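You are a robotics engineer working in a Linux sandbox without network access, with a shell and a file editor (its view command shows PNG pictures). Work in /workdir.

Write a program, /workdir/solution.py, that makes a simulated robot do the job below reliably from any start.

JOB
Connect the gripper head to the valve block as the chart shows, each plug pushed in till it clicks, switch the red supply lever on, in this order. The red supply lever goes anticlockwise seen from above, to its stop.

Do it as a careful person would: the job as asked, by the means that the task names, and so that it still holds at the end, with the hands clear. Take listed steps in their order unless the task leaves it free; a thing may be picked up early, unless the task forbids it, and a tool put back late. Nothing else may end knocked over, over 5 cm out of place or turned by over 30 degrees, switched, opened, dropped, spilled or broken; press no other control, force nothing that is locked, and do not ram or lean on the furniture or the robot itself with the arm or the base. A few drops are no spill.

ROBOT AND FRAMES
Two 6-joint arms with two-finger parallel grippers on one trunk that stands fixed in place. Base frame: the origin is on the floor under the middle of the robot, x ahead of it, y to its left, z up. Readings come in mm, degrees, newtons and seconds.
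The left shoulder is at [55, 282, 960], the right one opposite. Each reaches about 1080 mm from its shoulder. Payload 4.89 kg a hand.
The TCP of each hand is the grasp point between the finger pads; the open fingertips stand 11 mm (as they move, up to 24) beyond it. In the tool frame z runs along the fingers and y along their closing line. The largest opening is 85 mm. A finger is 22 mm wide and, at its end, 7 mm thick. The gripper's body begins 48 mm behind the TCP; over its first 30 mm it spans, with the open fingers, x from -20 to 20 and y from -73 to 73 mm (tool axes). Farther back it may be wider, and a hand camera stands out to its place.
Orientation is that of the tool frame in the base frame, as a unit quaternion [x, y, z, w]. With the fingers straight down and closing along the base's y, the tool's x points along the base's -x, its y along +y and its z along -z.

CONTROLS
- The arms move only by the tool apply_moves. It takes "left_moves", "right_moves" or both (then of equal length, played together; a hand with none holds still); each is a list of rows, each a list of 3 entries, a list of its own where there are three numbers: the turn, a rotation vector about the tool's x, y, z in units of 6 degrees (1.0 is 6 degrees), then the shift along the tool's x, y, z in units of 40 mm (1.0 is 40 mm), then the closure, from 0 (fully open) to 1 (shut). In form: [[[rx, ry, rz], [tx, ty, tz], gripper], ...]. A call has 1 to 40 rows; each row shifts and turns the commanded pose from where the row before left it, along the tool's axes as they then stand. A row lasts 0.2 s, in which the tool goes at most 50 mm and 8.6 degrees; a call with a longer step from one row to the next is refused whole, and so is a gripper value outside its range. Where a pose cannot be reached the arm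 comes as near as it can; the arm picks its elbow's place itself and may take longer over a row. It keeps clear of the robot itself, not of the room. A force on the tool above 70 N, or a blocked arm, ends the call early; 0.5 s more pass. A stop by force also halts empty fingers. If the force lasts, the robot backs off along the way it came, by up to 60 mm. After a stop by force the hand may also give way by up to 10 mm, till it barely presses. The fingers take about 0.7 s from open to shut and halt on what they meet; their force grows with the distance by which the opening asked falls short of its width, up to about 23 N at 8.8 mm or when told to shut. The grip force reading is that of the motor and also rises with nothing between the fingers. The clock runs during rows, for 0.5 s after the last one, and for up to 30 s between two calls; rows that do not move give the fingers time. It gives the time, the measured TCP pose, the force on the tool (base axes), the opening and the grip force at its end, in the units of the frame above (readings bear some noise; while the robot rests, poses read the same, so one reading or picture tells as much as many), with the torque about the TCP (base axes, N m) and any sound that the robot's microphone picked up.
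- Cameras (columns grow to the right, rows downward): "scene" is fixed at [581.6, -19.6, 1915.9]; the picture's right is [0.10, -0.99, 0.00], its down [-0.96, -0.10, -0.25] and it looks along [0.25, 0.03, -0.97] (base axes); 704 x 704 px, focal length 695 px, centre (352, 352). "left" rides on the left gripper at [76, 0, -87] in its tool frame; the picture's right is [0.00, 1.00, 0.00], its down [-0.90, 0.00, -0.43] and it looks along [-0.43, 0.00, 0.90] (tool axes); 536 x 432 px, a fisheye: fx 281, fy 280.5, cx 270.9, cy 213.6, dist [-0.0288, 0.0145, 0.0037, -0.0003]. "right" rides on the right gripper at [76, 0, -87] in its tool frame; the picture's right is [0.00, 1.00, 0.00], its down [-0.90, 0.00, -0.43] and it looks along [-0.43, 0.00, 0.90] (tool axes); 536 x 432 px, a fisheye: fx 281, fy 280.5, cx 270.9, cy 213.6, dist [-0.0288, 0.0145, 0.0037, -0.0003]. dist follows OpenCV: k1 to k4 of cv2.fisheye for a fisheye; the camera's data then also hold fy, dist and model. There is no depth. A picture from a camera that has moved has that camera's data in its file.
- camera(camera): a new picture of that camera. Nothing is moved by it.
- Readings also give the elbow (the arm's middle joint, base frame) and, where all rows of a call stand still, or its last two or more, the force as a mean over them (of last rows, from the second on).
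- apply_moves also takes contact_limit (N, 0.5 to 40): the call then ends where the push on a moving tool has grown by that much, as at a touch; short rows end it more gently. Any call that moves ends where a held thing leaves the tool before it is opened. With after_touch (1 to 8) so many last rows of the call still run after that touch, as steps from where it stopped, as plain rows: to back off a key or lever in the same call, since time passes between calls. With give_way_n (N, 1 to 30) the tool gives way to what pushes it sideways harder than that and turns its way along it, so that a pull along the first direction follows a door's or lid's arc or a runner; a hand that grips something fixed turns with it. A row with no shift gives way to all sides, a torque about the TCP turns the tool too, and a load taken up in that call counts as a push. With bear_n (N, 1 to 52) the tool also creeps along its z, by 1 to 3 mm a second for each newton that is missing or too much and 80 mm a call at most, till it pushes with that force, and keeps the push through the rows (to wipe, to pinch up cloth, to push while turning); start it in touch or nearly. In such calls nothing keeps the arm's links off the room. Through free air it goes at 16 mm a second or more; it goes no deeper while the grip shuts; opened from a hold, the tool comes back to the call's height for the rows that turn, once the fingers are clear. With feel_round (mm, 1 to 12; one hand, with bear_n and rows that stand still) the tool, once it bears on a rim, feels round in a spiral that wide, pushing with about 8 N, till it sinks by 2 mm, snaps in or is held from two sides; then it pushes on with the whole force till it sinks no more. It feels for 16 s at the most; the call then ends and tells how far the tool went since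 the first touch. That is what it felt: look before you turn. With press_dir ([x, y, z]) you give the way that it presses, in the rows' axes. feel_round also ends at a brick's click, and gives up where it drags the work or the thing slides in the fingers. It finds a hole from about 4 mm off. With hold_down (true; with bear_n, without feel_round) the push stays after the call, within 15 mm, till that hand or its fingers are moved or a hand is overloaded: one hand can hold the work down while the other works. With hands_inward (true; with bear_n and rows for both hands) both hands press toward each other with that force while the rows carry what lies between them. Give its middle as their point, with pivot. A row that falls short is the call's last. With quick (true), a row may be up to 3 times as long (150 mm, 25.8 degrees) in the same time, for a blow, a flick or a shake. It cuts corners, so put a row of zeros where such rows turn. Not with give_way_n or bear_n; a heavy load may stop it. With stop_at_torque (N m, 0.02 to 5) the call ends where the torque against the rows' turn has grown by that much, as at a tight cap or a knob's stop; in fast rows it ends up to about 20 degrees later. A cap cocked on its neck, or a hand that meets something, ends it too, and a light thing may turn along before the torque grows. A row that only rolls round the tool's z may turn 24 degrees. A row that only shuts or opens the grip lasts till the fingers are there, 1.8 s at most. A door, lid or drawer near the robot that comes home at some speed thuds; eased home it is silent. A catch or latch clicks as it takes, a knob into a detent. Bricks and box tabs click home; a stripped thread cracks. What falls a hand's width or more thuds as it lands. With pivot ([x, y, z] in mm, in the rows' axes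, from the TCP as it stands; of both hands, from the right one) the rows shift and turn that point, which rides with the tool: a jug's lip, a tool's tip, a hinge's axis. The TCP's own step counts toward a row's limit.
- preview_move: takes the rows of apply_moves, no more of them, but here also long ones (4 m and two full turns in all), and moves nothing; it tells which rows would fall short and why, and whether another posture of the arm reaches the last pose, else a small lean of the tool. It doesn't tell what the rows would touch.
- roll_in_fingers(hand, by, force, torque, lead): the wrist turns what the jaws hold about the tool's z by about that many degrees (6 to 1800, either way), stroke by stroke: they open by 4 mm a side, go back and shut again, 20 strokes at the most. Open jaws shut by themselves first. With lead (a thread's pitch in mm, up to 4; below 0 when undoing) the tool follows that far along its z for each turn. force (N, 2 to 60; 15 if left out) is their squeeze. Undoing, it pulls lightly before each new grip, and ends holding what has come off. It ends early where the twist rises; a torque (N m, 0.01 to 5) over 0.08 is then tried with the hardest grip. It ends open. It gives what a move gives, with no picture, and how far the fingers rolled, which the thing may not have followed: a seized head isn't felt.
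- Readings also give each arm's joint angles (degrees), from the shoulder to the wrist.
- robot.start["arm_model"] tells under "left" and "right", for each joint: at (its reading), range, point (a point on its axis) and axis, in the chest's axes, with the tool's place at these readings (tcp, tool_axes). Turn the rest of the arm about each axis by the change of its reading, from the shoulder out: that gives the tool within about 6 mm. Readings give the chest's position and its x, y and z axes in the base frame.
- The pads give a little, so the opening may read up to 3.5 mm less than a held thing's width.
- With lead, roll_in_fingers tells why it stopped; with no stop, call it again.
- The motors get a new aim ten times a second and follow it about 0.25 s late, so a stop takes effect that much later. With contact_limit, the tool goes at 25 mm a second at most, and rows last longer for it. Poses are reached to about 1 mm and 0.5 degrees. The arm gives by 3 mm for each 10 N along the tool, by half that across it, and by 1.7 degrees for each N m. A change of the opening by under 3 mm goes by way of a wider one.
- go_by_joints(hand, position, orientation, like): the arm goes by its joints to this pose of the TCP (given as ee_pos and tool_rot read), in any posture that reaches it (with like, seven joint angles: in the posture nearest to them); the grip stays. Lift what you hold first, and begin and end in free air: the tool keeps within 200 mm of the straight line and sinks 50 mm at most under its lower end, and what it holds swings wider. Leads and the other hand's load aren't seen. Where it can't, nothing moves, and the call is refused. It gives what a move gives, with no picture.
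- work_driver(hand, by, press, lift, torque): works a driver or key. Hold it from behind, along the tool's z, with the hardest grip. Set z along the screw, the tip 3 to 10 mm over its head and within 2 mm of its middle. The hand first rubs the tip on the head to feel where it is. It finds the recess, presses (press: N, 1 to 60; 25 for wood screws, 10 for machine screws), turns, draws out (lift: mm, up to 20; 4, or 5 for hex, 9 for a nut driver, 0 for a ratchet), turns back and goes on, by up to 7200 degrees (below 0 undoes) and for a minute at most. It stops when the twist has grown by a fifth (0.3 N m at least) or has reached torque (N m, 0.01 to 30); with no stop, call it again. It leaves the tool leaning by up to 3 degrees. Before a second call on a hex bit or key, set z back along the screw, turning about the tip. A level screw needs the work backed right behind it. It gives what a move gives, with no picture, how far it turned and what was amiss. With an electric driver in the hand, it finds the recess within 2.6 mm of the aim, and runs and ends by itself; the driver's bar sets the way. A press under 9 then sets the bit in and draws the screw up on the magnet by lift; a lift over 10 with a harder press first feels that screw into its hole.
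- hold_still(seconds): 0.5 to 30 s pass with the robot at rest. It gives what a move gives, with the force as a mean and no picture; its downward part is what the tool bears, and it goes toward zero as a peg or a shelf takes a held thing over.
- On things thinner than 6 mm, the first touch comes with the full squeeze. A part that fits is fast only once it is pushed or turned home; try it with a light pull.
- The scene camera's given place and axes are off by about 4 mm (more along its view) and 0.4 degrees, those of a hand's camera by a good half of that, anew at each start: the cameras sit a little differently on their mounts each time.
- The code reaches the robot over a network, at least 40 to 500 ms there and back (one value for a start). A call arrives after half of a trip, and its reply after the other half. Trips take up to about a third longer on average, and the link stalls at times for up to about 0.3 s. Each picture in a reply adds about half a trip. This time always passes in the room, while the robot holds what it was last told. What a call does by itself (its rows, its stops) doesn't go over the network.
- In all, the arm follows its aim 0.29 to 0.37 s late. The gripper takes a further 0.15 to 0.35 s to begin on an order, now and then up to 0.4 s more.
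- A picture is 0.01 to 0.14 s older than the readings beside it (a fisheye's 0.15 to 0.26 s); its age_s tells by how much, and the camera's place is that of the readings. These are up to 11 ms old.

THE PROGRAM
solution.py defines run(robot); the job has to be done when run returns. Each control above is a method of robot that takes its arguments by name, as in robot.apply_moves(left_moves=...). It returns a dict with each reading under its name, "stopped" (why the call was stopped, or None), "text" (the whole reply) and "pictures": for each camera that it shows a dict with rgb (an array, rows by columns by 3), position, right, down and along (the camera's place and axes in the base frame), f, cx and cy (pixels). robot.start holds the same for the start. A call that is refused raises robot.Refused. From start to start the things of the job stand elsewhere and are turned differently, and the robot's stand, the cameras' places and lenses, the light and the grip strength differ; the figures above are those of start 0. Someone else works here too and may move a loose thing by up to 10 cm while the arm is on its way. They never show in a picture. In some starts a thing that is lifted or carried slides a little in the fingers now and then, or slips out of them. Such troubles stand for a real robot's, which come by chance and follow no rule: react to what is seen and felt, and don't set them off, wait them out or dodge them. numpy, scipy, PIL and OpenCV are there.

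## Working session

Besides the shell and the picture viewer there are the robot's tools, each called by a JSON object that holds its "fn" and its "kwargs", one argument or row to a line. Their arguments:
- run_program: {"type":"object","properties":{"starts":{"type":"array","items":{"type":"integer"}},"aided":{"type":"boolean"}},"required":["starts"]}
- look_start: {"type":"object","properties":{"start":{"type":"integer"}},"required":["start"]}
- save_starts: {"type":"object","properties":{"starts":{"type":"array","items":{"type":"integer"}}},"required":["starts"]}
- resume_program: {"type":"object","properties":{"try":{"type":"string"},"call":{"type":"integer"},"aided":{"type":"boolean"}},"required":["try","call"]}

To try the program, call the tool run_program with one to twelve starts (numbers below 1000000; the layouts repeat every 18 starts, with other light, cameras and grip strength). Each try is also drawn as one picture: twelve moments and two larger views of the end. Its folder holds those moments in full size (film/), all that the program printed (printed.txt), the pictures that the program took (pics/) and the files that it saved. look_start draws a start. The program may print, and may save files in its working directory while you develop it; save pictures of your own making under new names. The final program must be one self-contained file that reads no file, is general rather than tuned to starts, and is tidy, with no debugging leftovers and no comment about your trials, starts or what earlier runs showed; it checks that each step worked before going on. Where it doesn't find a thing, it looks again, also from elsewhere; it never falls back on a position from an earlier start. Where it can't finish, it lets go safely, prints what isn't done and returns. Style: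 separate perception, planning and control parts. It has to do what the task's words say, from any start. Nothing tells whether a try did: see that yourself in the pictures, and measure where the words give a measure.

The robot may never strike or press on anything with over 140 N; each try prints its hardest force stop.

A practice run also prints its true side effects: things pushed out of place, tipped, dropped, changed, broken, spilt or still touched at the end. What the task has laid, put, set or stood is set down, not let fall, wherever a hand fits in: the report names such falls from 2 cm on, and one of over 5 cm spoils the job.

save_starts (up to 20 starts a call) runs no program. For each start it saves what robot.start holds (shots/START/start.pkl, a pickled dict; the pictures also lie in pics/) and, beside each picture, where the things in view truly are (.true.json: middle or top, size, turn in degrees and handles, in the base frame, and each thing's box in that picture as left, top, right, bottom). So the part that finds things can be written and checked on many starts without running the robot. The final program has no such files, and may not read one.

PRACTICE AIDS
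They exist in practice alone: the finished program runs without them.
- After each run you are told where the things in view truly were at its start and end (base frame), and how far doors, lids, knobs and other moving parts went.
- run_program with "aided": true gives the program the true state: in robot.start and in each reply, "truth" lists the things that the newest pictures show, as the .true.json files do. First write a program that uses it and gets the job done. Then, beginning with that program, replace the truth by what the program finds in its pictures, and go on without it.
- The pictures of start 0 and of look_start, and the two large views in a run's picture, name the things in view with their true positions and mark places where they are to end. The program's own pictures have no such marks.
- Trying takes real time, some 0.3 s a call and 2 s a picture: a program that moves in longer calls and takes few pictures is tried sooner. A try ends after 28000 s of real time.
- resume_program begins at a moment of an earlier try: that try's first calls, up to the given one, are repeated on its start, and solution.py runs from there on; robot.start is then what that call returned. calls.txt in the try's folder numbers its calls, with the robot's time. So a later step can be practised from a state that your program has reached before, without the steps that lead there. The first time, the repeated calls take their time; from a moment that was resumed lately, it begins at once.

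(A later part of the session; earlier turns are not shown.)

```bash
cd /workdir && ls && cat build.sh && diff -r src tmp/src_035 && echo same && wc -l src/*.py && cat src/[0-9]*.py | grep -v '#DBG' > tmp/final_candidate.py && python3 tmp/lint.py tmp/final_candidate.py x; wc tmp/final_candidate.py
```

```text
build.sh
lib.py
pics
runs
shots
solution.py
src
start0
tmp
#!/bin/bash
cd /workdir
cat src/[0-9]*.py > lib.py
cat lib.py "$@" > solution.py
same
  228 src/10_geometry.py
   95 src/20_perception.py
   59 src/21_ports.py
  295 src/22_leads.py
  103 src/23_trace.py
  258 src/30_planning.py
  452 src/40_control.py
  425 src/50_job.py
 1915 total
undefined []
1878 lines; 0 over 120; 120 max
 1878 10763 93514 tmp/final_candidate.py
```

```bash
cd /workdir && sed -n 1,480p tmp/final_candidate.py
```

```text
"""Hook a gripper head up to a valve block as the chart shows, then switch the supply on.

Lengths are in mm, angles in degrees, forces in N.  The "bench" frame has its origin on the
table top between the two blocks, in the plane of the port mouths; x points into the ports,
y to the left and z up.
"""
import copy
import itertools
from dataclasses import dataclass

import cv2
import numpy as np
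from scipy import ndimage
from scipy.optimize import least_squares, linear_sum_assignment, minimize
from scipy.spatial.transform import Rotation

# ======================================================================================
# Shapes of the parts
# ======================================================================================

AIR, SENSOR = "air line", "sensor lead"
VALVE_PORTS, HEAD_PORTS = "123456", "ABCDEF"
BLOCK_PORTS = {"left": VALVE_PORTS, "right": HEAD_PORTS}
PORT_Y = dict(zip(VALVE_PORTS + HEAD_PORTS, np.r_[195:24:-34, -25:-196:-34].astype(float)))
PORT_KIND = dict(zip(VALVE_PORTS + HEAD_PORTS, ([AIR] * 4 + [SENSOR] * 2) * 2))
PORT_Z = 45.0
BAR_Z = 86.0
LEVER_PIVOT = np.array([30.0, 52.0, 108.0])

# Boxes in the bench frame, as (low corner, high corner).
BLOCK_BOXES = [((-4, -219, 0), (104, 219, 5)), ((2, -213, 0), (34, 213, 87)),
               ((34, -205, 0), (90, 208, 94)), ((85, 40, 0), (112, 75, 70)),
               ((18, 5, 86), (42, 70, 117))]
CHART_BOXES = [((212, -228, 115), (300, 228, 400)), ((228, 170, 0), (280, 215, 120)),
               ((228, -215, 0), (280, -170, 120))]
FIXED_BOXES = BLOCK_BOXES + CHART_BOXES
WALL_BOX = ((340, -1500, -500), (500, 1500, 1500))
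TABLE_LOW, TABLE_HIGH = np.array([-216.0, -447.0]), np.array([336.0, 440.0])
CHART_FOOT, CHART_LEAN = np.array([215.0, 0.0, 120.0]), 14.0

# Along a plug's axis, from its middle: strain relief, coloured body, collar, pin.
PLUG_TAIL, BODY_REAR, BODY_FRONT, COLLAR_FRONT, PLUG_TIP = -24.0, -14.0, 2.0, 11.0, 24.0
PLUG_RADIUS, RELIEF_RADIUS = 7.0, 3.2
PIN_RADIUS = {AIR: 2.9, SENSOR: 4.0}
SEATED_DEPTH = 12.0
LEAD_LENGTH = 410.0

FINGER_REACH, FINGER_HALF_WIDTH, FINGER_THICKNESS, FULL_OPENING = 24.0, 11.0, 7.0, 85.0
CAMERA_IN_TOOL = np.array([76.0, 0.0, -87.0])
CAMERA_AXES_IN_TOOL = np.array([[0.0, -0.903, -0.43], [1.0, 0.0, 0.0], [0.0, -0.43, 0.903]])
UP = np.array([0.0, 0.0, 1.0])


# ======================================================================================
# Geometry
# ======================================================================================

def wrap(angle):
    return (angle + 180.0) % 360.0 - 180.0


def heading(yaw):
    return np.array([np.cos(np.radians(yaw)), np.sin(np.radians(yaw)), 0.0])


def bearing(vector):
    return np.degrees(np.arctan2(vector[1], vector[0]))


def turned(yaw):
    return np.column_stack([heading(yaw), heading(yaw + 90.0), UP])


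def tool_axes(yaw, tilt):
    """Fingers down, swung forward by tilt; the camera looks along yaw."""
    c, s = np.cos(np.radians(tilt)), np.sin(np.radians(tilt))
    return turned(yaw) @ np.array([[-c, 0.0, s], [0.0, 1.0, 0.0], [-s, 0.0, -c]])


def grid(*axes):
    return np.stack(np.meshgrid(*axes, indexing="ij"), axis=-1).astype(float)


def lattice(*axes):
    """The points of a grid, as a list."""
    return grid(*axes).reshape(-1, len(axes))


def box_distance(points, boxes):
    gaps = [np.maximum(np.maximum(np.subtract(low, points), points - np.array(high)), 0.0)
            for low, high in boxes]
    return np.min([np.linalg.norm(gap, axis=-1) for gap in gaps], axis=0)


def hidden_by(boxes, eye, points):
    """Whether the line from the eye to each point passes through one of the boxes."""
    hidden = np.zeros(points.shape[:-1], bool)
    inverse = 1.0 / (points - eye + 1e-9)
    for low, high in boxes:
        a, b = (np.array(low) - eye) * inverse, (np.array(high) - eye) * inverse
        enter, leave = np.minimum(a, b).max(axis=-1), np.maximum(a, b).min(axis=-1)
        hidden |= (enter < leave) & (enter < 1.0) & (leave > 0.0)
    return hidden


def edge_distance(points):
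    """How far bench points lie inside the table's edge."""
    return np.minimum(points[..., :2] - TABLE_LOW, TABLE_HIGH - points[..., :2]).min(axis=-1)


def side_of(point):
    return "left" if point[1] > 0 else "right"


def seated_tail(name):
    return np.array([PLUG_TAIL - SEATED_DEPTH, PORT_Y[name], PORT_Z])


def seated_boxes(names):
    return [(seated_tail(n) - [0, 9, 9], (0, PORT_Y[n] + 9, PORT_Z + 9)) for n in names]


@dataclass
class Bench:
    origin: np.ndarray
    yaw: float

    def world(self, points):
        return np.asarray(points, float) @ turned(self.yaw).T + self.origin

    def local(self, points):
        return (np.asarray(points, float) - self.origin) @ turned(self.yaw)

    def port(self, name):
        return self.world([0.0, PORT_Y[name], PORT_Z])

    @property
    def table_z(self):
        return self.origin[2]


class View:
    """A hand camera's picture with its fisheye model."""

    def __init__(self, picture):
        self.rgb = np.asarray(picture["rgb"])
        self.position = np.array(picture["position"], float)
        left, _, right = np.linalg.svd(np.array([picture[k] for k in ("right", "down", "along")], float).T)
        self.axes = left @ right
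        self.focal = np.array([picture["f"], picture["fy"]], float)
        self.centre = np.array([picture["cx"], picture["cy"]], float)
        self.dist = np.array(picture["dist"], float)

    def remounted(self, error):
        """The same view, with the camera shifted and turned in its own axes."""
        view = copy.copy(self)
        view.position = self.position + self.axes @ error[:3]
        view.axes = self.axes @ Rotation.from_rotvec(error[3:], degrees=True).as_matrix()
        return view

    def _stretch(self, angle):
        return np.polyval(np.r_[self.dist[::-1], 1.0], angle * angle)

    def project(self, points):
        q = (np.asarray(points, float) - self.position) @ self.axes
        radius = np.hypot(q[..., 0], q[..., 1]) + 1e-9
        angle = np.minimum(np.arctan2(radius, q[..., 2]), 1.5)
        return self.centre + self.focal * q[..., :2] * (angle * self._stretch(angle) / radius)[..., None]

    def rays(self, pixels):
        xy = (np.asarray(pixels, float) - self.centre) / self.focal
        angle = radius = np.linalg.norm(xy, axis=-1) + 1e-9
        for _ in range(6):
            angle = radius / self._stretch(angle)
        local = np.concatenate([xy * (np.sin(angle) / radius)[..., None], np.cos(angle)[..., None]], axis=-1)
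        return local @ self.axes.T

    def at_height(self, pixels, z):
        rays = self.rays(pixels)
        return self.position + rays * ((z - self.position[2]) / np.minimum(rays[..., 2], -1e-3))[..., None]

    def sample(self, image, points):
        """Values of an image of this view at a 2-D array of points in the room; 0 outside."""
        pixels = self.project(points).astype(np.float32)
        return cv2.remap(image, pixels[..., 0], pixels[..., 1], cv2.INTER_LINEAR)


class Kinematics:
    """Reach of one arm, from the joint axes that the robot reports."""

    def __init__(self, start, side):
        model = start["arm_model"][side]
        points, axes = np.array(model["point"], float), np.array(model["axis"], float)
        chest = np.array(start["chest position"], float)
        tool_z = np.array(model["tool_axes"][2], float)
        wrist = points[5] + axes[5] * ((points[6] - points[5]) @ axes[5])
        in_plane = lambda a, b: np.linalg.norm(np.cross(points[a] - points[b], axes[1]))
        self.base = chest + points[0]
        self.offset = (wrist - points[0]) @ axes[1]
        self.upper_arm, self.forearm = in_plane(3, 1), in_plane(4, 3)
        self.wrist_link = np.linalg.norm(wrist - points[5])
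        self.tool_length = (np.array(model["tcp"]) - wrist) @ tool_z

    def posture(self, position, yaw, tilt):
        """Length in hand before the elbow is straight, and the last joint's turn from its middle."""
        axes = tool_axes(yaw, tilt)
        wrist = position - self.tool_length * axes[:, 2] - self.base
        plane = bearing(wrist) - np.degrees(np.arcsin(np.clip(self.offset / np.hypot(*wrist[:2]), -1, 1)))
        across = heading(plane + 90.0)
        link = np.cross(axes[:, 2], across)
        link /= np.linalg.norm(link)
        spare = self.upper_arm + self.forearm - np.linalg.norm(wrist - self.wrist_link * link - self.offset * across)
        roll = np.degrees(np.arctan2(-link @ axes[:, 1], -link @ axes[:, 0]))
        return spare, (yaw - plane) + wrap(roll - (yaw - plane))

    def reaches(self, position, yaw, tilt, margin=8.0):
        spare, roll = self.posture(position, yaw, tilt)
        return spare > margin and abs(roll) < 170.0

    def nearest(self, position, yaw, tilt, margin=4.0):
        """The position, drawn in towards the shoulder as far as its reach needs."""
        position = np.array(position, float)
        for _ in range(8):
            spare = self.posture(position, yaw, tilt)[0]
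            if spare >= margin:
                break
            position -= (margin + 0.5 - spare) * heading(bearing(position - self.base))
        return position


# ======================================================================================
# Perception
# ======================================================================================

def ramp(values, low, high):
    return np.clip((values - low) / (high - low), 0.0, 1.0).astype(np.float32)


class Colours:
    """Soft masks of the job's colours in a view, free of the picture's colour cast."""

    TABLE_TINT = np.array([0.06, -0.11])

    def __init__(self, view):
        smooth = cv2.GaussianBlur(view.rgb.astype(np.float32), (0, 0), 0.6)
        levels = np.log(smooth + 8.0)
        tint = np.stack([levels[..., 0] - levels[..., 1], levels[..., 2] - levels[..., 1]], axis=-1)
        self.light = levels.mean(axis=-1)
        table = self.TABLE_TINT
        for reach in (0.16, 0.08):
            near = np.linalg.norm(tint - table, axis=-1) < reach
            if near.sum() > 500:
                bright = near & (self.light >= np.percentile(self.light[near], 70))
                table = np.median(tint[bright], axis=0)
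        red, blue = np.moveaxis(tint - table, -1, 0).astype(np.float32)
        self.blueness = blue - red
        self.greenness = -red - np.maximum(blue + 0.2, 0.0)
        self.body = {AIR: ramp(blue + 0.5 * red, 0.2, 0.4) * ramp(-red, 0.0, 0.08),
                     SENSOR: ramp(np.minimum(-red, -blue), 0.08, 0.25)}
        self.layers = np.dstack([self.light, red, blue])
        self.red = ramp(red, 0.35, 0.55) * ramp(blue, -0.4, -0.25)
        self.yellow = ramp(-blue, 0.22, 0.38) * ramp(red, -0.05, 0.05)


def landmark_points():
    """Points on top of the fixture: yellow ones, red ones, and ones that are neither."""
    yellow = lattice([9, 14, 20, 25, 30], np.linspace(-209, -11, 23), [BAR_Z])
    red = lattice([27, 30, 33], np.linspace(11, 63, 10), [115])
    plain = np.vstack([lattice([12, 20], np.linspace(80, 205, 12), [BAR_Z]),
                       lattice([39], np.r_[-170:-49:10], [BAR_Z]),
                       lattice([12, 20, 28], [-232, 10], [BAR_Z]),
                       lattice([30], [-2, 2, 72, 76], [115])])
    return yellow, red, plain


def bench_scores(sights, bench):
    """How well the yellow bar and the red lever fit each (view, yellow, red) sight; above 1 it takes both."""
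    bar, lever, plain = (bench.world(points)[None] for points in landmark_points())
    return np.array([view.sample(yellow, bar).mean() + 0.6 * view.sample(red, lever).mean()
                     - 0.6 * view.sample(yellow, plain[:, :-4]).mean() - 0.2 * view.sample(red, plain[:, -4:]).mean()
                     for view, yellow, red in sights])


def find_bench(views):
    """Rough place of the two blocks; None unless views from well apart agree on it, which fixes the height."""
    colours = [Colours(view) for view in views]

    def sights(blur):
        return [(view, cv2.GaussianBlur(c.yellow, (0, 0), blur), cv2.GaussianBlur(c.red, (0, 0), blur))
                for view, c in zip(views, colours)]

    def posed(x):
        return Bench(np.array(x[:3]), x[3])

    coarse, fine = sights(2.0), sights(0.8)
    guesses = []
    for view, c in zip(views, colours):
        stats, centres = cv2.connectedComponentsWithStats((c.red > 0.5).astype(np.uint8))[2:]
        blobs = [k for k in np.argsort(-stats[:, cv2.CC_STAT_AREA]) if k and stats[k, cv2.CC_STAT_AREA] > 25]
        for k, z, yaw in itertools.product(blobs[:2], range(550, 951, 40), range(-80, 81, 5)):
            lever = view.at_height(centres[k], z + LEVER_PIVOT[2])
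            x = np.r_[lever - turned(yaw) @ (LEVER_PIVOT - [0, 14, 0]), yaw]
            guesses.append((bench_scores(coarse, posed(x)).mean(), tuple(x)))
    if not guesses:
        return None
    best = np.array(max(guesses)[1])
    along = (best[:3] - views[0].position) / np.linalg.norm(best[:3] - views[0].position)
    steps = np.array([[0, 0, 0, 0], [5, 0, 0, 0], [0, 5, 0, 0], [*(25 * along), 0], [0, 0, 0, 2]])
    for stage in (coarse, fine):
        best = minimize(lambda x: -bench_scores(stage, posed(x)).mean(), best, method="Nelder-Mead",
                        options={"initial_simplex": best + steps, "xatol": 0.3, "fatol": 1e-3}).x
    eyes = [view.position for view, score in zip(views, bench_scores(fine, posed(best))) if score > 1.15]
    return posed(best) if eyes and np.ptp(eyes, axis=0).max() > 200.0 else None


def lever_angle(view, bench):
    """Where the red handle points, in the bench frame, or None where it isn't seen."""
    angles = np.arange(-130.0, 60.0)
    handle = lattice(np.arange(16.0, 43.0, 2.0), [-4.0, 0.0, 4.0], [6.0])
    points = np.array([LEVER_PIVOT + handle @ turned(angle).T for angle in angles])
    cover = view.sample(Colours(view).red, bench.world(points)).mean(axis=1)
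    return angles[cover > 0.9 * cover.max()].mean() if cover.max() > 0.6 else None


def face_patch(view, image, bench, name, half, step=0.25):
    """The image around a port as seen from straight ahead, with the points that it shows."""
    span = np.arange(-half, half + step / 2, step)
    points = bench.world(grid([0.0], PORT_Y[name] + span, PORT_Z + span)[0])
    return view.sample(image, points), points


def find_holes(view, colours, bench, search, names=PORT_Y):
    """Pixels of the empty ports' holes, by port name."""
    holes = {}
    for name in names:
        sight = bench.local(view.position) - [0.0, PORT_Y[name], PORT_Z]
        if -sight[0] < 0.66 * np.linalg.norm(sight):
            continue
        air = PORT_KIND[name] == AIR
        reach = 7.0 if search < 5 else 10.0
        span = np.arange(-reach, reach + 0.1, 0.25)
        radius = np.hypot(*np.meshgrid(span, span))
        ring = cv2.GaussianBlur(((radius > (3.8 if air else 4.6)) & (radius < 8.5)).astype(np.float32), (0, 0), 4)
        patch, points = face_patch(view, colours.blueness if air else colours.greenness, bench, name, reach + search)
        if air or search >= 5:
            patch = np.maximum(patch, 0.0)
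        match = cv2.matchTemplate(patch, ring, cv2.TM_CCOEFF_NORMED, mask=(radius <= reach).astype(np.float32))
        match = np.nan_to_num(match, nan=0.0, posinf=0.0, neginf=0.0)
        row, column = np.unravel_index(match.argmax(), match.shape)
        inside = 0 < row < len(match) - 1 and 0 < column < len(match) - 1
        if inside and match[row, column] > 0.7 and patch.max() > (0.35 if air else 0.1):
            holes[name] = view.project(points[row + len(span) // 2, column + len(span) // 2])
    return holes


def calibrate(bench, views):
    """Fits the bench and the hand cameras' mounts to the ports in (side, view) pairs.

    Returns the bench and the mount error for each side, or None where too few ports agree.
    """
    colours = [Colours(view) for _, view in views]
    x = np.r_[bench.origin, bench.yaw, np.zeros(12)]

    def unpack(x):
        return Bench(x[:3], x[3]), {"left": x[4:10], "right": x[10:16]}

    def misses(x, holes):
        bench, mounts = unpack(x)
        return np.vstack([view.remounted(mounts[side]).project([bench.port(n) for n in found]) - list(found.values())
                          for (side, view), found in zip(views, holes) if found])

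    prior = 0.25 / np.tile([1.5, 1.5, 4.0, 0.25, 0.25, 0.25], 2)
    for search, scale in ((15.0, 2.0), (12.0, 1.5), (6.0, 0.7), (2.5, 0.3)):
        bench, mounts = unpack(x)
        holes = [find_holes(view.remounted(mounts[side]), c, bench, search) for (side, view), c in zip(views, colours)]
        if sum(len(found) for found in holes) < 8:
            return None
        x = least_squares(lambda x: np.r_[misses(x, holes).ravel(), prior * x[4:]], x, loss="soft_l1", f_scale=scale).x
    errors = np.linalg.norm(misses(x, holes), axis=1)
    return unpack(x) if np.sum(errors < 1.0) >= 4 * len(views) else None


@dataclass(eq=False)
class Plug:
    """A level plug: its middle and heading in the bench frame."""
    kind: str
    centre: np.ndarray
    yaw: float
    misfit: float = 0.0
    since: int = 0
    seen: int = 0

    def along(self, offset):
        return self.centre + offset * heading(self.yaw)

    def local(self, points):
        return (points - self.centre) @ turned(self.yaw)

    def distance(self, points):
        """How far points on the table are from the plug's axis."""
        local = self.local(points)
        return np.hypot(local[:, 0] - np.clip(local[:, 0], BODY_REAR, PLUG_TIP - 3.0), local[:, 1])

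    def matches(self, other):
        return self.kind == other.kind and np.linalg.norm(self.along(-6.0) - other.along(-6.0)) < 11.0


def seated_plug(name, gap=0.0):
    return Plug(PORT_KIND[name], np.array([-SEATED_DEPTH - gap, PORT_Y[name], PORT_Z]), 0.0)


def gaps_in_ports(top, names):
    """How far the plug in each port stands out, in a view at the ports' height; infinite where none shows."""
    plugs = {name: top.fit_plug(PORT_KIND[name], seated_plug(name, 8.0).centre, [0.0]) for name in names}
    gaps = {name: -SEATED_DEPTH - plug.centre[0] for name, plug in plugs.items()
            if plug.misfit < 0.2 and abs(plug.centre[1] - PORT_Y[name]) < 4.0}
    flush = np.clip(np.median([0.0, *gaps.values()]), -1.5, 0.0)
    return {name: gaps.get(name, np.inf) - flush for name in names}


def clear_of_hand(view, points, opening):
    """Whether a hand camera sees these points past its own fingers."""
    rays = (points - view.position) @ view.axes @ CAMERA_AXES_IN_TOOL.T
    steps = (FINGER_HALF_WIDTH + 2.0 - CAMERA_IN_TOOL[0]) / np.minimum(rays[..., 0], -1e-6)
    y, z = np.abs(steps * rays[..., 1]), CAMERA_IN_TOOL[2] + steps * rays[..., 2]
    tip = FINGER_REACH + 4.0 - 11.0 * (opening / FULL_OPENING) ** 2
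    finger = (z < tip) & (y > 0.36 * opening) & (y < opening / 2 + 14.0 + 1.1 * np.maximum(tip - 20.0 - z, 0.0))
    return ~finger & (z > -35.0)


def plug_outline(points, eye, kind, blur):
    """Soft masks of a plug's coloured parts and of all of it, as seen from an eye at points in its own frame."""
    rays = points - eye
    lean, skew = rays[:, 0] / rays[:, 2], rays[:, 1] / rays[:, 2]
    along, across = eye[0] - eye[2] * lean, eye[1] - eye[2] * skew
    stretch = np.sqrt(1.0 + skew ** 2)
    miss = np.abs(across) / stretch
    nearest = along - lean * across * skew / stretch ** 2
    end_blur = blur * np.sqrt(1.0 + (lean / stretch) ** 2)

    def soft(inside):
        return 0.5 + 0.5 * np.tanh(inside)

    def cylinder(rear, front, radius):
        chord = lean * np.sqrt(np.maximum(radius ** 2 - miss ** 2, 0.0)) / stretch
        ends = soft((nearest + np.abs(chord) - rear) / end_blur) * soft((front - nearest + np.abs(chord)) / end_blur)
        return soft((radius - miss) / blur) * ends, soft((BODY_FRONT - nearest - chord) / end_blur)

    barrel, on_body = cylinder(BODY_REAR, COLLAR_FRONT, PLUG_RADIUS)
    relief = cylinder(PLUG_TAIL, BODY_REAR, RELIEF_RADIUS)[0]
    pin = cylinder(COLLAR_FRONT, PLUG_TIP, PIN_RADIUS[kind])[0]
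    coloured = np.maximum(barrel * on_body, relief * (1.0 - barrel * (1.0 - on_body)))
    return coloured, np.maximum(np.maximum(barrel, relief), pin)


def mismatch(seen, expected):
    return np.sum((seen - expected) ** 2) / (np.sum(seen ** 2) + np.sum(expected ** 2) + 1e-6)


def best_fit(misses, guesses, scale, steps):
    """The best of the least-squares fits from several guesses."""
    fits = (least_squares(misses, guess, x_scale=scale, max_nfev=steps) for guess in guesses)
    return min(fits, key=lambda fit: fit.cost).x


class TopView:
    """A hand camera's picture laid out flat at one height, on a grid of bench points."""

    def __init__(self, view, bench, middle, half, step, opening=FULL_OPENING, boxes=FIXED_BOXES, z=PLUG_RADIUS):
        self.step, self.z = step, z
        self.corner = np.asarray(middle[:2], float) - half
        span = np.arange(0.0, 2 * half + step / 2, step)
        self.points = grid(self.corner[0] + span, self.corner[1] + span, [z])[:, :, 0]
        self.eye = bench.local(view.position)
        world = bench.world(self.points)
        colours = Colours(view)
        rows, columns = np.indices(colours.light.shape)
        lit = (np.hypot(columns - view.centre[0], rows - view.centre[1]) < 0.98 * view.focal[0]).astype(np.float32)
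        self.seen = ((view.sample(lit, world) > 0.99) & clear_of_hand(view, world, opening)
                     & ~hidden_by(boxes, self.eye, self.points))
```

```bash
cd /workdir && sed -n 481,1000p tmp/final_candidate.py
```

```text
        self.body = {kind: view.sample(mask, world) * self.seen for kind, mask in colours.body.items()}
        layers = view.sample(colours.layers, world)
        self.contrast = (layers - self._ground(layers)) * self.seen[..., None]
        self.thing = ramp(np.linalg.norm(self.contrast * [1.0, 1.5, 1.5], axis=-1), 0.07, 0.2)

    def _ground(self, layers):
        """The colours of the surface under the leads."""
        skip = max(int(round(3.0 / self.step)), 1)
        unseen = ~self.seen[::skip, ::skip]
        nearest = ndimage.distance_transform_edt(unseen, return_distances=False, return_indices=True)
        coarse = np.clip((layers[::skip, ::skip][tuple(nearest)] - [3.0, 0, 0]) * 90 + [0, 128, 128], 0, 255)
        median = cv2.medianBlur(coarse.round().astype(np.uint8), 15).astype(np.float32)
        ground = (median - [0, 128, 128]) / 90 + [3.0, 0, 0]
        return cv2.resize(ground.astype(np.float32), None, fx=skip, fy=skip)[:layers.shape[0], :layers.shape[1]]

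    def at(self, image, points):
        cells = np.moveaxis((np.asarray(points)[..., :2] - self.corner) / self.step, -1, 0)
        return ndimage.map_coordinates(image.astype(np.float32, copy=False), cells, order=1)

    def apparent(self, point):
        """Where a point at another height shows in this view."""
        return self.eye + (point - self.eye) * (self.z - self.eye[2]) / (point[2] - self.eye[2])

    def _fit(self, kind, spot, guesses):
        """The plugs round a spot, fitted from the best of some guesses.  A guess gives (x, y, yaw) for each plug."""
        near = self.seen & (np.linalg.norm(self.points - spot, axis=-1) < 36.0)
        points, body, thing = self.points[near], self.body[kind][near], self.thing[near]
        blur = 0.6 + np.linalg.norm(spot - self.eye) / 350.0

        def posed(x):
            return [Plug(kind, np.r_[pose[:2], self.z], wrap(pose[2])) for pose in np.reshape(x, (-1, 3))]

        def outline(x):
            return np.max([plug_outline(p.local(points), p.local(self.eye), kind, blur) for p in posed(x)], axis=0)

        def misses(x):
            coloured, whole = outline(x)
            return np.r_[body - coloured, 0.7 * whole * (1.0 - thing), 0.25 * (1.0 - whole) * thing]

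        starts = []
        for x in sorted(guesses, key=lambda x: np.sum(misses(x) ** 2)):
            if len(starts) < 2 * len(x) // 3 and all(np.abs(wrap(x - other)[2::3]).max() > 100.0 for other in starts):
                starts.append(x)
        best = best_fit(misses, starts, np.resize([1, 1, 4], len(starts[0])), 12)
        plugs, coloured = posed(best), outline(best)[0]
        body = body * np.any([np.linalg.norm(points - plug.along(-4.0), axis=1) < 19.0 for plug in plugs], axis=0)
        for plug in plugs:
            plug.misfit = mismatch(body, coloured) if np.sum(coloured) * self.step ** 2 > 150.0 * len(plugs) else 1.0
        return plugs

    def _guess(self, spot, yaw):
        lean = (spot - self.eye) / (spot - self.eye)[2]
        return np.r_[spot[:2] + (6.0 + 2.0 * lean @ heading(yaw)) * heading(yaw)[:2], yaw]

    def fit_plug(self, kind, spot, yaws=range(0, 360, 20)):
        """The plug whose coloured body shows at this spot."""
        return self._fit(kind, spot, [self._guess(spot, yaw) for yaw in yaws])[0]

    def fit_pair(self, kind, spot):
        """Two plugs whose bodies touch near this spot; none where too little of their colour shows."""
        body = self.body[kind] * (np.linalg.norm(self.points - spot, axis=-1) < 30.0)
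        if body.sum() * self.step ** 2 < 460.0:
            return []
        spot = np.average(self.points, axis=(0, 1), weights=np.dstack([body] * 3))
        offsets = [(7.5 * heading(yaw + 90.0) + stagger * heading(yaw), yaw)
                   for yaw in range(0, 360, 24) for stagger in (-6.0, 0.0, 6.0)]
        return self._fit(kind, spot, [np.r_[self._guess(spot + offset, yaw), self._guess(spot - offset, yaw + turn)]
                                      for offset, yaw in offsets for turn in (0.0, 180.0)])

    def plugs(self):
        found = []
        for kind in (AIR, SENSOR):
            blob = cv2.GaussianBlur(self.body[kind], (0, 0), 3.5 / self.step)
            peaks = (blob > 0.55) & (blob == ndimage.maximum_filter(blob, int(13 / self.step)))
            for spot in self.points[peaks & (edge_distance(self.points) > -60.0)]:
                plug = self.fit_plug(kind, spot)
                pair = self.fit_pair(kind, spot) if plug.misfit > 0.05 else []
                found += pair if pair and pair[0].misfit < min(0.65 * plug.misfit, 0.1) else [plug]
        found.sort(key=lambda plug: plug.misfit)
        return [plug for k, plug in enumerate(found)
                if plug.misfit < 0.2 and not any(plug.matches(p) for p in found[:k])]


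class Table:
    """What is known to lie on the table, pieced together from top views."""

    STEP = 2.0

    def __init__(self):
        self.corner = TABLE_LOW - 60.0
        spans = (np.arange(low, high + 60.0, self.STEP) for low, high in zip(self.corner, TABLE_HIGH))
        self.points = grid(*spans, [PLUG_RADIUS])[:, :, 0]
        self.clutter = np.full(self.points.shape[:2], 0.06, np.float32)
        self.plugs = []
        self.clock = self.disturbed = 0

    def _cells(self, points):
        return np.moveaxis((points[..., :2] - self.corner) / self.STEP, -1, 0)

    def disturb(self):
        """Notes that leads are about to be moved."""
        self.disturbed = self.clock

    def fresh(self):
        """The plugs that were seen since a lead was last moved."""
        return [plug for plug in self.plugs if plug.seen > self.disturbed]

    def update(self, top):
        """Takes in a view.  A plug keeps the time since which it has lain as it does."""
        self.clock += 1
        margin = ndimage.distance_transform_edt(np.pad(top.seen, 1))[1:-1, 1:-1] * top.step
        margin *= np.linalg.norm(top.points - top.eye, axis=-1) < 1.6 * top.eye[2]
        shown = top.at(margin, self.points) > 3.0
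        self.clutter[shown] = top.at(top.thing, self.points[shown]) * (edge_distance(self.points[shown]) > 6.0)
        found = [plug for plug in top.plugs() if top.at(margin, [plug.along(-6.0)])[0] > 3.0]
        for plug in found:
            plug.since = min((old.since for old in self.plugs if old.matches(plug)), default=self.clock)
            plug.seen = self.clock
        self.plugs = found + [old for old in self.plugs if top.at(margin, [old.centre])[0] < 15.0
                              and not any(old.matches(plug) for plug in found)]
        return found

    def take_off(self, plug):
        """Forgets a plug that has been picked up, and its lead where that lay by itself beside the blocks."""
        patches = ndimage.label(ndimage.binary_dilation(self.clutter > 0.4, iterations=3))[0]
        self.plugs = [other for other in self.plugs if not other.matches(plug)]
        cells = self._cells(np.array([p.centre for p in (plug, *self.plugs)]))
        own, *others = ndimage.map_coordinates(patches, cells, order=0)
        if own and others.count(own) < 2:
            self.clutter[(patches == own) & (np.abs(self.points[..., 1]) > 225.0)] = 0.0

    def clutter_at(self, points, blur=0.0):
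        clutter = cv2.GaussianBlur(self.clutter, (0, 0), blur / self.STEP) if blur else self.clutter
        return ndimage.map_coordinates(clutter, self._cells(points), order=1)

    def crowding(self, plug):
        """How much of the ground beside and ahead of a plug's pin is taken up by other things."""
        around = lattice(np.arange(12.0, 47.0, 2.0), np.arange(-20.0, 21.0, 2.0), [0.0])
        around = around[(around[:, 0] > PLUG_TIP + 8.0) | (np.abs(around[:, 1]) > 11.0)]
        return self.clutter_at(plug.centre + around @ turned(plug.yaw).T).mean()


@dataclass
class Seat:
    """How a plug sits in the fingers, against how it was expected to."""
    shift: np.ndarray
    pitch: float
    doubt: float


def seat_in_hand(view, kind, middle, axes, with_pin):
    """Fits the held plug about its expected middle and axes, or gives None.

    The coloured body gives the shift.  The pitch needs the pin, with the table or air lines behind it.
    """
    colours = Colours(view)
    eye = (view.position - middle) @ axes
    onward = np.array([eye[2], 0.0, -eye[0]]) / np.hypot(eye[0], eye[2])
    tip = PLUG_TIP * onward[0] + 3.0
    ahead, across = lattice(np.arange(-27.0, tip + 11.0, 0.5), np.arange(-8.5, 8.6, 0.5)).T
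    points = np.outer(ahead, onward) + np.outer(across, [0.0, 1.0, 0.0])

    def sample(image):
        return view.sample(image, (points @ axes.T + middle)[None])[0]

    body, layers = sample(colours.body[kind]) * (ahead < 12.0), sample(colours.layers)

    def outline(pose):
        shift, turn = np.r_[pose[:2], 0.0], Rotation.from_euler("y", -pose[2], degrees=True).as_matrix()
        return plug_outline((points - shift) @ turn, (eye - shift) @ turn, kind, 0.7)

    def body_misses(pose):
        return np.r_[body - outline(pose)[0], 0.5 * pose[0], pose[1], 10.0 * pose[2]]

    pose = best_fit(body_misses, [np.zeros(3)], [1, 1, 3], 15)
    doubt = 0.0
    if with_pin:
        gap = (np.abs(across - pose[1]) < 5.0) & (ahead > 0.0)
        blue = ramp(colours.blueness, 0.4, 0.6)
        line, halo = (sample(mask) * (ahead > pose[0] + 10.0) for mask in (blue, cv2.dilate(blue, np.ones((5, 5)))))
        bare = layers[gap & (ahead > tip) & (halo < 0.1)]
        ground = np.median(bare[bare[:, 0] >= np.median(bare[:, 0])], axis=0) if len(bare) else np.zeros(3)
        thing = ramp(np.linalg.norm((layers - ground) * [1.0, 1.5, 1.5], axis=-1), 0.1, 0.27) * (1.0 - line)
        weight = (1.0 - halo + line)[gap]

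        def misses(pose):
            coloured, whole = outline(pose)
            return np.r_[body - coloured, 1.5 * weight * (thing - whole)[gap], 0.5 * pose[0], 0.1 * pose[2]]

        pose = best_fit(misses, [pose + [0.0, 0.0, pitch] for pitch in (-8.0, 8.0)], [1, 1, 3], 15)
        doubt = np.mean((weight * (thing - outline(pose)[1])[gap]) ** 2)
    if mismatch(body, outline(pose)[0]) > 0.3:
        return None
    return Seat(np.r_[pose[:2], 0.0], pose[2], doubt)


def trace(top, plug, ends=(), length=LEAD_LENGTH + 30.0):
    """Follows a plug's cable by a beam search over smooth curves.

    Returns the likeliest course as far as it is in plain sight and, for each (point, yaw)
    in ends, how well the cable can be followed into it, from 0 to 1.
    """
    light, red, blue = np.moveaxis(top.contrast, -1, 0)
    signal = (blue - red) / 0.22 if plug.kind == AIR else -light / 0.1 - np.maximum(blue - red - 0.15, 0.0) / 0.1
    signal, seen = signal.astype(np.float32), top.seen.astype(np.float32)
    stride, bends = 4.0, np.array([-17.0, -9.0, -3.5, 0.0, 3.5, 9.0, 17.0])
    beams = np.array([[*(plug.along(PLUG_TAIL) + side * heading(plug.yaw + 90.0))[:2], plug.yaw + 180.0, 0.0]
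                      for side in (-1.5, 0.0, 1.5)])
    courses = beams[:, None, :2]
    quality = np.zeros(len(ends))
    for count in range(1, int(length / stride)):
        parents = np.repeat(np.arange(len(beams)), len(bends))
        bend = np.tile(bends, len(beams))
        yaw = beams[parents, 2] + bend
        ahead = np.column_stack([np.cos(np.radians(yaw)), np.sin(np.radians(yaw))])
        spots, across = beams[parents, :2] + stride * ahead, ahead[:, ::-1] * [-4.5, 4.5]
        middle = top.at(signal, spots)
        flank = np.maximum(np.minimum(top.at(signal, spots + across), top.at(signal, spots - across)), 0.0)
        reward = np.where(top.at(seen, spots) > 0.9, np.clip(middle - 0.7 * flank, 0.0, 1.0), 0.35)
        scores = beams[parents, 3] + reward - (bend / 22.0) ** 2
        order = np.argsort(-scores)
        cells = np.round(np.column_stack([spots / 2.0, yaw / 12.0])[order]).astype(np.int64) @ [1 << 32, 1 << 16, 1]
        keep = order[np.sort(np.unique(cells, return_index=True)[1])[:500]]
        beams = np.column_stack([spots, yaw, scores])[keep]
        courses = np.concatenate([courses[parents[keep]], beams[:, None, :2]], axis=1)
        for k, (point, end_yaw) in enumerate(ends if count * stride > 0.55 * LEAD_LENGTH else ()):
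            there = np.linalg.norm(beams[:, :2] - point[:2], axis=1) < 6.0
            there &= np.abs(wrap(beams[:, 2] - end_yaw)) < 40.0
            if there.any():
                quality[k] = max(quality[k], beams[there, 3].max() / count)
    lost = ndimage.binary_erosion(top.at(signal, courses[0]) < 0.3, np.ones(5))
    return courses[0][:np.argmax(np.r_[lost, True])], quality


def glyph_of(ink):
    """A character's ink, cut out and brought to a standard size."""
    labels = ndimage.label(ink > 0.5)[0]
    inner = labels[len(labels) // 4:-len(labels) // 4]
    if not inner.any():
        return np.zeros(16 * 16)
    stroke = labels == np.bincount(inner[inner > 0]).argmax()
    rows, columns = np.nonzero(stroke)
    ink = ink * ndimage.binary_dilation(stroke, iterations=3)
    height, middle = np.ptp(rows) + 1.0, ((columns.min() + columns.max()) / 2.0, (rows.min() + rows.max()) / 2.0)
    width = max(np.ptp(columns) + 1.0, 0.6 * height)
    cut = cv2.getRectSubPix(ink.astype(np.float32), (int(width * 1.2), int(height * 1.2)), middle)
    glyph = cv2.GaussianBlur(cv2.resize(cut, (16, 16), interpolation=cv2.INTER_AREA), (0, 0), 0.7).ravel()
    return (glyph - glyph.mean()) / (np.linalg.norm(glyph - glyph.mean()) + 1e-9)


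def read_column(cells, kinds, names):
    """The names on a column of tiles, or None where they are in doubt."""
    def sample(name):
        font = cv2.FONT_HERSHEY_COMPLEX if name == "1" else cv2.FONT_HERSHEY_SIMPLEX
        ink = cv2.putText(np.zeros((96, 96), np.uint8), name, (18, 72), font, 2.2, 255, 8, cv2.LINE_AA)
        return glyph_of(ink / 255.0)

    samples = np.array([sample(name) for name in names])
    inks = [cell - cell.min(axis=1, keepdims=True) for cell in cells]
    glyphs = np.array([glyph_of(ramp(ink, *np.percentile(ink, [15, 97]))) for ink in inks])
    likeness = glyphs @ samples.T - [[kind != PORT_KIND[name] for name in names] for kind in kinds]
    rows, columns = linear_sum_assignment(-likeness)
    return [names[k] for k in columns] if likeness[rows, columns].min() > 0.55 else None


def read_chart(view, bench):
    """The chart's (valve port, head port) pairs, or None where it can't be read in this view."""
    down, right = grid(np.arange(260.0, -20.0, -0.5), np.arange(260.0, -260.0, -0.5)).transpose(2, 0, 1)
    slope = np.array([np.sin(np.radians(CHART_LEAN)), 0.0, np.cos(np.radians(CHART_LEAN))])
    points = bench.world(CHART_FOOT + down[..., None] * slope + right[..., None] * [0.0, 1.0, 0.0])
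    light, red, blue = np.moveaxis(view.sample(Colours(view).layers, points), -1, 0)
    paper_red, paper_blue = np.median(red[140:420, 400:640]), np.median(blue[140:420, 400:640])
    coloured = (red < paper_red - 0.16) & (light > 0)
    boxes = []
    for (across,) in ndimage.find_objects(ndimage.label(ndimage.grey_closing(coloured.mean(axis=0), 61) > 0.35)[0]):
        filled = ndimage.label(ndimage.binary_closing(coloured[:, across].mean(axis=1) > 0.3, iterations=14))[0]
        if 50 < across.stop - across.start < 130 and filled.any():
            rows = np.flatnonzero(filled == np.bincount(filled[filled > 0]).argmax())
            boxes.append((across.start, rows[0], across.stop - across.start, len(rows)))
    if len(boxes) != 2 or abs(boxes[0][3] - boxes[1][3]) > 25 or boxes[0][3] < 200:
        return None
    columns, middles = [], []
    for (left, top, width, height), names in zip(boxes, (VALVE_PORTS, HEAD_PORTS)):
        pitch, inner = height / (len(names) - 0.2), slice(left + width // 6, left + width - width // 6)
        cuts = [np.s_[int(top + k * pitch):int(top + (k + 0.8) * pitch), inner] for k in range(len(names))]
        kinds = [AIR if np.percentile(blue[cut], 70) > paper_blue + 0.12 else SENSOR for cut in cuts]
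        columns.append(read_column([np.exp(light[cut]) for cut in cuts], kinds, names))
        middles.append(top + (np.arange(len(names)) + 0.4) * pitch)
    if None in columns:
        return None
    across = np.linspace(boxes[0][0] + boxes[0][2], boxes[1][0], 60)
    darkest = ndimage.minimum_filter1d(light, 13, axis=0)
    lines = [[ndimage.map_coordinates(darkest, [np.linspace(a, b, 60), across], order=1).mean() for b in middles[1]]
             for a in middles[0]]
    pairs = [(columns[0][a], columns[1][b]) for a, b in zip(*linear_sum_assignment(lines))]
    return pairs if all(PORT_KIND[a] == PORT_KIND[b] for a, b in pairs) else None


# ======================================================================================
# Planning
# ======================================================================================

SIDES = {"left": 1.0, "right": -1.0}
TILT_COST = {10.0: 0.0, 0.0: 0.5, 20.0: 0.6, 30.0: 2.0, 40.0: 4.0}
TWIST_COST = {0.0: 0.0, -12.0: 1.5, 12.0: 1.5, -24.0: 4.0, 24.0: 4.0}
TABLE_CLEARANCE = 1.5
FINGER_SOLES = lattice(np.arange(-16.0, 11.0, 2.0), np.r_[-23:-11:2, 13:24:2], [0.0])
HOVER, SAFE_HEIGHT = 70.0, 175.0
HANG_HEIGHT, HANG_SETBACK, LANDING_DRIFT = LEAD_LENGTH + 130.0, 65.0, 33.0


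@dataclass
class Grasp:
    """A pose of the hand in the base frame at which it takes hold of a plug or a cable."""
    side: str
    plug: Plug
    position: np.ndarray
    yaw: float
    tilt: float
    twist: float
    cost: float

    @property
    def opening(self):
        return 26.0 + 0.4 * abs(self.twist)

    def raised(self, height):
        return self.position + height * UP, self.yaw, self.tilt


def mirrored(side, spot):
    """A spot given for the left side, on either side."""
    return np.array(spot, float) * [1.0, SIDES[side], 1.0]


def hand_hull(opening):
    """Points on the outside of the hand, in the tool frame."""
    half = opening / 2.0
    sections = [(24, 11, half + 7), (5, 11, half + 10), (-13, 12, half + 14), (-27, 18, half + 32),
                (-45, 20, 0.6 * half + 47), (-63, 20, 0.3 * half + 61), (-85, 38, 0.3 * half + 55),
                (-120, 42, 42), (-170, 45, 45), (-230, 60, 60)]
    rim = [(i, j) for i, j in itertools.product((-1, -0.5, 0, 0.5, 1), repeat=2) if max(abs(i), abs(j)) == 1]
    camera = CAMERA_IN_TOOL + lattice([-25, 0, 22], [-24, 0, 24], [-35, 8])
    return np.vstack([[(i * x, j * y, z) for z, x, y in sections for i, j in rim], camera])


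def grip_offset(tilt):
    """The TCP from the middle of a plug that lies on the table: (along the plug, 0, up)."""
    c, s = np.cos(np.radians(tilt)), np.sin(np.radians(tilt))
    return np.array([8.0 - FINGER_REACH * s - FINGER_HALF_WIDTH * c, 0.0,
                     TABLE_CLEARANCE + FINGER_REACH * c + FINGER_HALF_WIDTH * s - PLUG_RADIUS])


def exposure(plug, ports=PORT_Y):
    """How much of a loose lead, judged by one plug, would be buried by cables between these ports."""
    points = np.array([plug.along(offset) for offset in (0.0, 0.0, -50.0, -100.0, -150.0)])
    span = [PORT_Y[name] for name in ports]
    outside = np.maximum(points[:, 1] - max(span), min(span) - points[:, 1])
    return float(np.mean(ramp(-outside, -70.0, -10.0) * (points[:, 0] < 10.0)))


def overhang(spots, seated):
    """What speaks against a plug lying at each spot, for the cables that come down from the ports near it."""
    cables = [((-120.0, PORT_Y[name], 0.0), (0.0, PORT_Y[name], PORT_Z)) for name in seated]
    return np.maximum(105.0 - box_distance(spots, cables), 0.0) / 25.0 if cables else 0.0


def drag_way(pinch, plug, goal):
    """The way of a pinched place of a cable, for its plug to trail behind it to a goal."""
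    trail = np.linalg.norm(pinch - plug.centre)
    end = goal + heading(bearing(goal - plug.centre)) * trail
    end[:2] = np.clip(end[:2], TABLE_LOW + 75.0, TABLE_HIGH - 75.0)
    if abs(end[1]) < 280.0:
        end[0] = min(end[0], -90.0)
    past_blocks = box_distance(np.linspace(pinch, end, 20), BLOCK_BOXES).min() < 70.0
    lift = (170.0 if past_blocks else 110.0 if trail < 100.0 else 60.0) * UP
    return [pinch + lift, 0.3 * pinch + 0.7 * end + lift, end + 70.0 * UP, end + 12.0 * UP]


@dataclass
class Landing:
    """The port that a held lead goes into first, a spot for its far plug, and the pose for hanging it there."""
    port: str
    spot: np.ndarray
    pose: tuple
    cost: float


class Planner:
    """Chooses which plug goes next, in which hand, and where a lead's other end is laid."""

    def __init__(self, bench, table, kinematics):
        self.bench, self.table, self.kinematics = bench, table, kinematics
        self.setbacks = []

    def clearance(self, position, grasp, seated):
        """How near the hand, turned and opened for a grasp, comes to the fixture at a position."""
        hull = self.bench.local(position + hand_hull(grasp.opening) @ tool_axes(grasp.yaw, grasp.tilt).T)
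        return box_distance(hull, BLOCK_BOXES[1:] + CHART_BOXES + [WALL_BOX] + seated_boxes(seated)).min()

    def failures_at(self, spot, radius):
        return sum(np.linalg.norm(old.plug.centre - spot) < radius for old in self.setbacks)

    def hover(self, grasp):
        return self.kinematics[grasp.side].nearest(grasp.position + HOVER * UP, grasp.yaw, grasp.tilt, 8.0)

    def grasp(self, side, plug, tilt, twist, seated, margin=1.5):
        """The grasp with this tilt and this twist from the plug's axis, or None."""
        position = self.bench.world(plug.centre + turned(plug.yaw + twist) @ grip_offset(tilt))
        yaw = wrap(self.bench.yaw + plug.yaw + twist)
        for yaw in (yaw, yaw - 360.0 * np.sign(yaw)):
            if self.kinematics[side].reaches(position + 25.0 * UP, yaw, tilt, 4.0 + margin):
                break
        else:
            return None
        grasp = Grasp(side, plug, position, yaw, tilt, twist, TILT_COST[tilt] + TWIST_COST[twist])
        clearance = min(self.clearance(spot, grasp, seated) for spot in (position, self.hover(grasp)))
        soles = plug.centre + FINGER_SOLES @ turned(plug.yaw + twist).T
        if clearance < 2.0 + margin or box_distance(soles - [0, 0, 4], BLOCK_BOXES[:1]).min() <= margin:
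            return None
        if any(other.distance(soles).min() < 3.0 for other in self.table.fresh() if not other.matches(plug)):
            return None
        grasp.cost += max(20.0 - clearance, 0.0) / 5.0
        grasp.cost += 14.0 * self.table.clutter_at(soles).mean() + 10.0 * self.table.crowding(plug)
        grasp.cost += sum(1.5 + 1.5 * (old.tilt == tilt and old.twist == twist) for old in self.setbacks
                          if np.linalg.norm(old.plug.centre - plug.centre) < 25.0)
        return grasp

    def grasps(self, plug, seated, twists=TWIST_COST):
        """All grasps on a plug, the best first; none where it has been tried too often."""
        if self.failures_at(plug.centre, 15.0) >= 3:
            return []
        options = (self.grasp(side, plug, tilt, twist, seated)
                   for side, tilt, twist in itertools.product(SIDES, TILT_COST, twists))
        return sorted((grasp for grasp in options if grasp), key=lambda grasp: grasp.cost)

    def refit(self, grasp, plug, seated):
        """The grasp, fitted to a closer view of its plug, or None."""
        options = (self.grasp(grasp.side, plug, grasp.tilt, twist, seated, 0.0) for twist in TWIST_COST)
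        return min((option for option in options if option and abs(option.yaw - grasp.yaw) < 45.0),
                   key=lambda option: option.cost, default=None)

    def can_insert(self, side, name, tilt):
        seat = self.bench.world(np.array([6.0 - SEATED_DEPTH, PORT_Y[name], PORT_Z + 20.0]) + grip_offset(tilt))
        return self.kinematics[side].reaches(seat, self.bench.yaw, tilt, 6.0)

    def hang_pose(self, grasp, spot, port, swing):
        """The pose at which the far plug of the held lead hangs, to be laid at a spot on the way to a port; or None."""
        touch_down = np.array([spot[0], spot[1] + np.copysign(LANDING_DRIFT, spot[1] - PORT_Y[port]), 0.0])
        position = self.bench.world(touch_down + HANG_SETBACK * heading(swing) + HANG_HEIGHT * UP)
        yaw = self.bench.yaw + swing
        return next(((position, yaw, tilt) for tilt in (15.0, 25.0, 35.0, 45.0)
                     if tilt > grasp.tilt and self.kinematics[grasp.side].reaches(position, yaw, tilt)), None)

    def occupancy(self, spots):
        """What speaks against laying a plug at each spot, for the things that lie there."""
        plugs = sum(np.exp(-np.sum((spots - plug.centre) ** 2, axis=1) / 70.0 ** 2) for plug in self.table.plugs
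                    if self.table.clutter_at(plug.centre[None])[0] > 0.0)
        return 20.0 * self.table.clutter_at(spots, 22.0) + 3.0 * plugs

    def spot_aside(self, plug):
        """A free place beside the blocks to draw a loose plug to."""
        aside = np.copysign(np.arange(290.0, 351.0, 20.0), plug.centre[1])
        spots = lattice(np.arange(-80.0, 61.0, 20.0), aside, [PLUG_RADIUS])
        return spots[np.argmin(self.occupancy(spots) + np.abs(spots[:, 0]) / 100.0)]

    def open_spots(self, near, low, high, seated):
        """Places before the blocks, between two distances from a point, and what speaks against each."""
        spots = lattice(np.arange(-165.0, -64.0, 10.0), np.arange(-360.0, 361.0, 15.0), [PLUG_RADIUS])
        span = np.linalg.norm(spots[:, :2] - near[:2], axis=1)
        cost = (self.occupancy(spots) + overhang(spots, seated) + np.maximum(110.0 - edge_distance(spots), 0.0) / 20.0
                + np.maximum(100.0 - box_distance(spots, BLOCK_BOXES), 0.0) / 12.0 + np.maximum(low - span, 0.0) / 20.0)
        order = [k for k in np.argsort(cost) if span[k] <= high]
        return spots[order], cost[order]

    def openings(self, grasp, pairs):
        """The (first, second) ports that a lead in this grasp can be begun with."""
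        return [(first, second) for pair in pairs for first, second in (pair, pair[::-1])
                if PORT_KIND[first] == grasp.plug.kind and self.can_insert(grasp.side, first, grasp.tilt)]

    def landing(self, grasp, pairs, seated, swing, tried):
        """The best landing for the held lead, away from the spots tried; or None.  Long spans go before short ones."""
        best = None
        for first, second in self.openings(grasp, pairs):
            tail = np.array([-40.0, PORT_Y[first], PLUG_RADIUS])
            spots, costs = self.open_spots(tail, 195.0, 300.0, seated)
            costs += sum(2.0 * exposure(plug, (first, second)) for plug in self.table.plugs)
            costs += sum(1.5 * np.exp(-np.sum((spots - old) ** 2, axis=1) / 50.0 ** 2) for old in tried)
            costs -= abs(PORT_Y[first] - PORT_Y[second]) / 100.0
            poses = ((k, self.hang_pose(grasp, spots[k], first, swing))
                     for k in np.argsort(costs) if not best or costs[k] < best.cost)
            for k, pose in itertools.islice(((k, pose) for k, pose in poses if pose), 0, 24, 2):
                laid = Plug(PORT_KIND[first], spots[k], bearing(spots[k] - tail))
                onward = [option.cost for option in self.grasps(laid, seated, (0.0, -12.0, 12.0))
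                          if self.can_insert(option.side, second, option.tilt)]
                landing = Landing(first, spots[k], pose, costs[k] + min(onward, default=8.0))
                best = landing if not best or landing.cost < best.cost else best
        return best

    def resting_place(self, side, tilt, other_end, seated):
        """(spot, yaw of the hand) for putting a plug down without its cable going over the table's edge."""
        spots, costs = self.open_spots(other_end, 200.0, 265.0, seated)
        for k in np.argsort(costs + np.abs(spots[:, 1]) / 120.0 + np.abs(spots[:, 0] + 100.0) / 20.0):
            yaw = self.bench.yaw + np.copysign(75.0, spots[k, 1] - other_end[1])
            if self.kinematics[side].reaches(self.bench.world(spots[k] + 90.0 * UP), yaw, tilt):
                return spots[k], yaw
        return np.array([-100.0, 0.6 * other_end[1], PLUG_RADIUS]), self.bench.yaw

    def first_grasp(self, pairs, seated, side_at_work):
        """The best grasp on a loose lead for one of the pairs, or None.  Leads that cables would bury go first."""
        grasps = [grasp for plug in self.table.fresh() for grasp in self.grasps(plug, seated)]
        grasps.sort(key=lambda grasp: grasp.cost + (grasp.side != side_at_work) + (grasp.plug.kind == AIR)
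                    - 7.0 * exposure(grasp.plug))
        return next((grasp for grasp in grasps if self.openings(grasp, pairs)), None)

    def second_grasp(self, plug, port, seated, side_at_work):
        """The best grasp on a lead's free end; one that reaches the port goes before any other."""
        def cost(grasp):
            reaches = self.can_insert(grasp.side, port, grasp.tilt)
            return grasp.cost + 0.5 * (grasp.side != side_at_work) + 10.0 * (not reaches)
```

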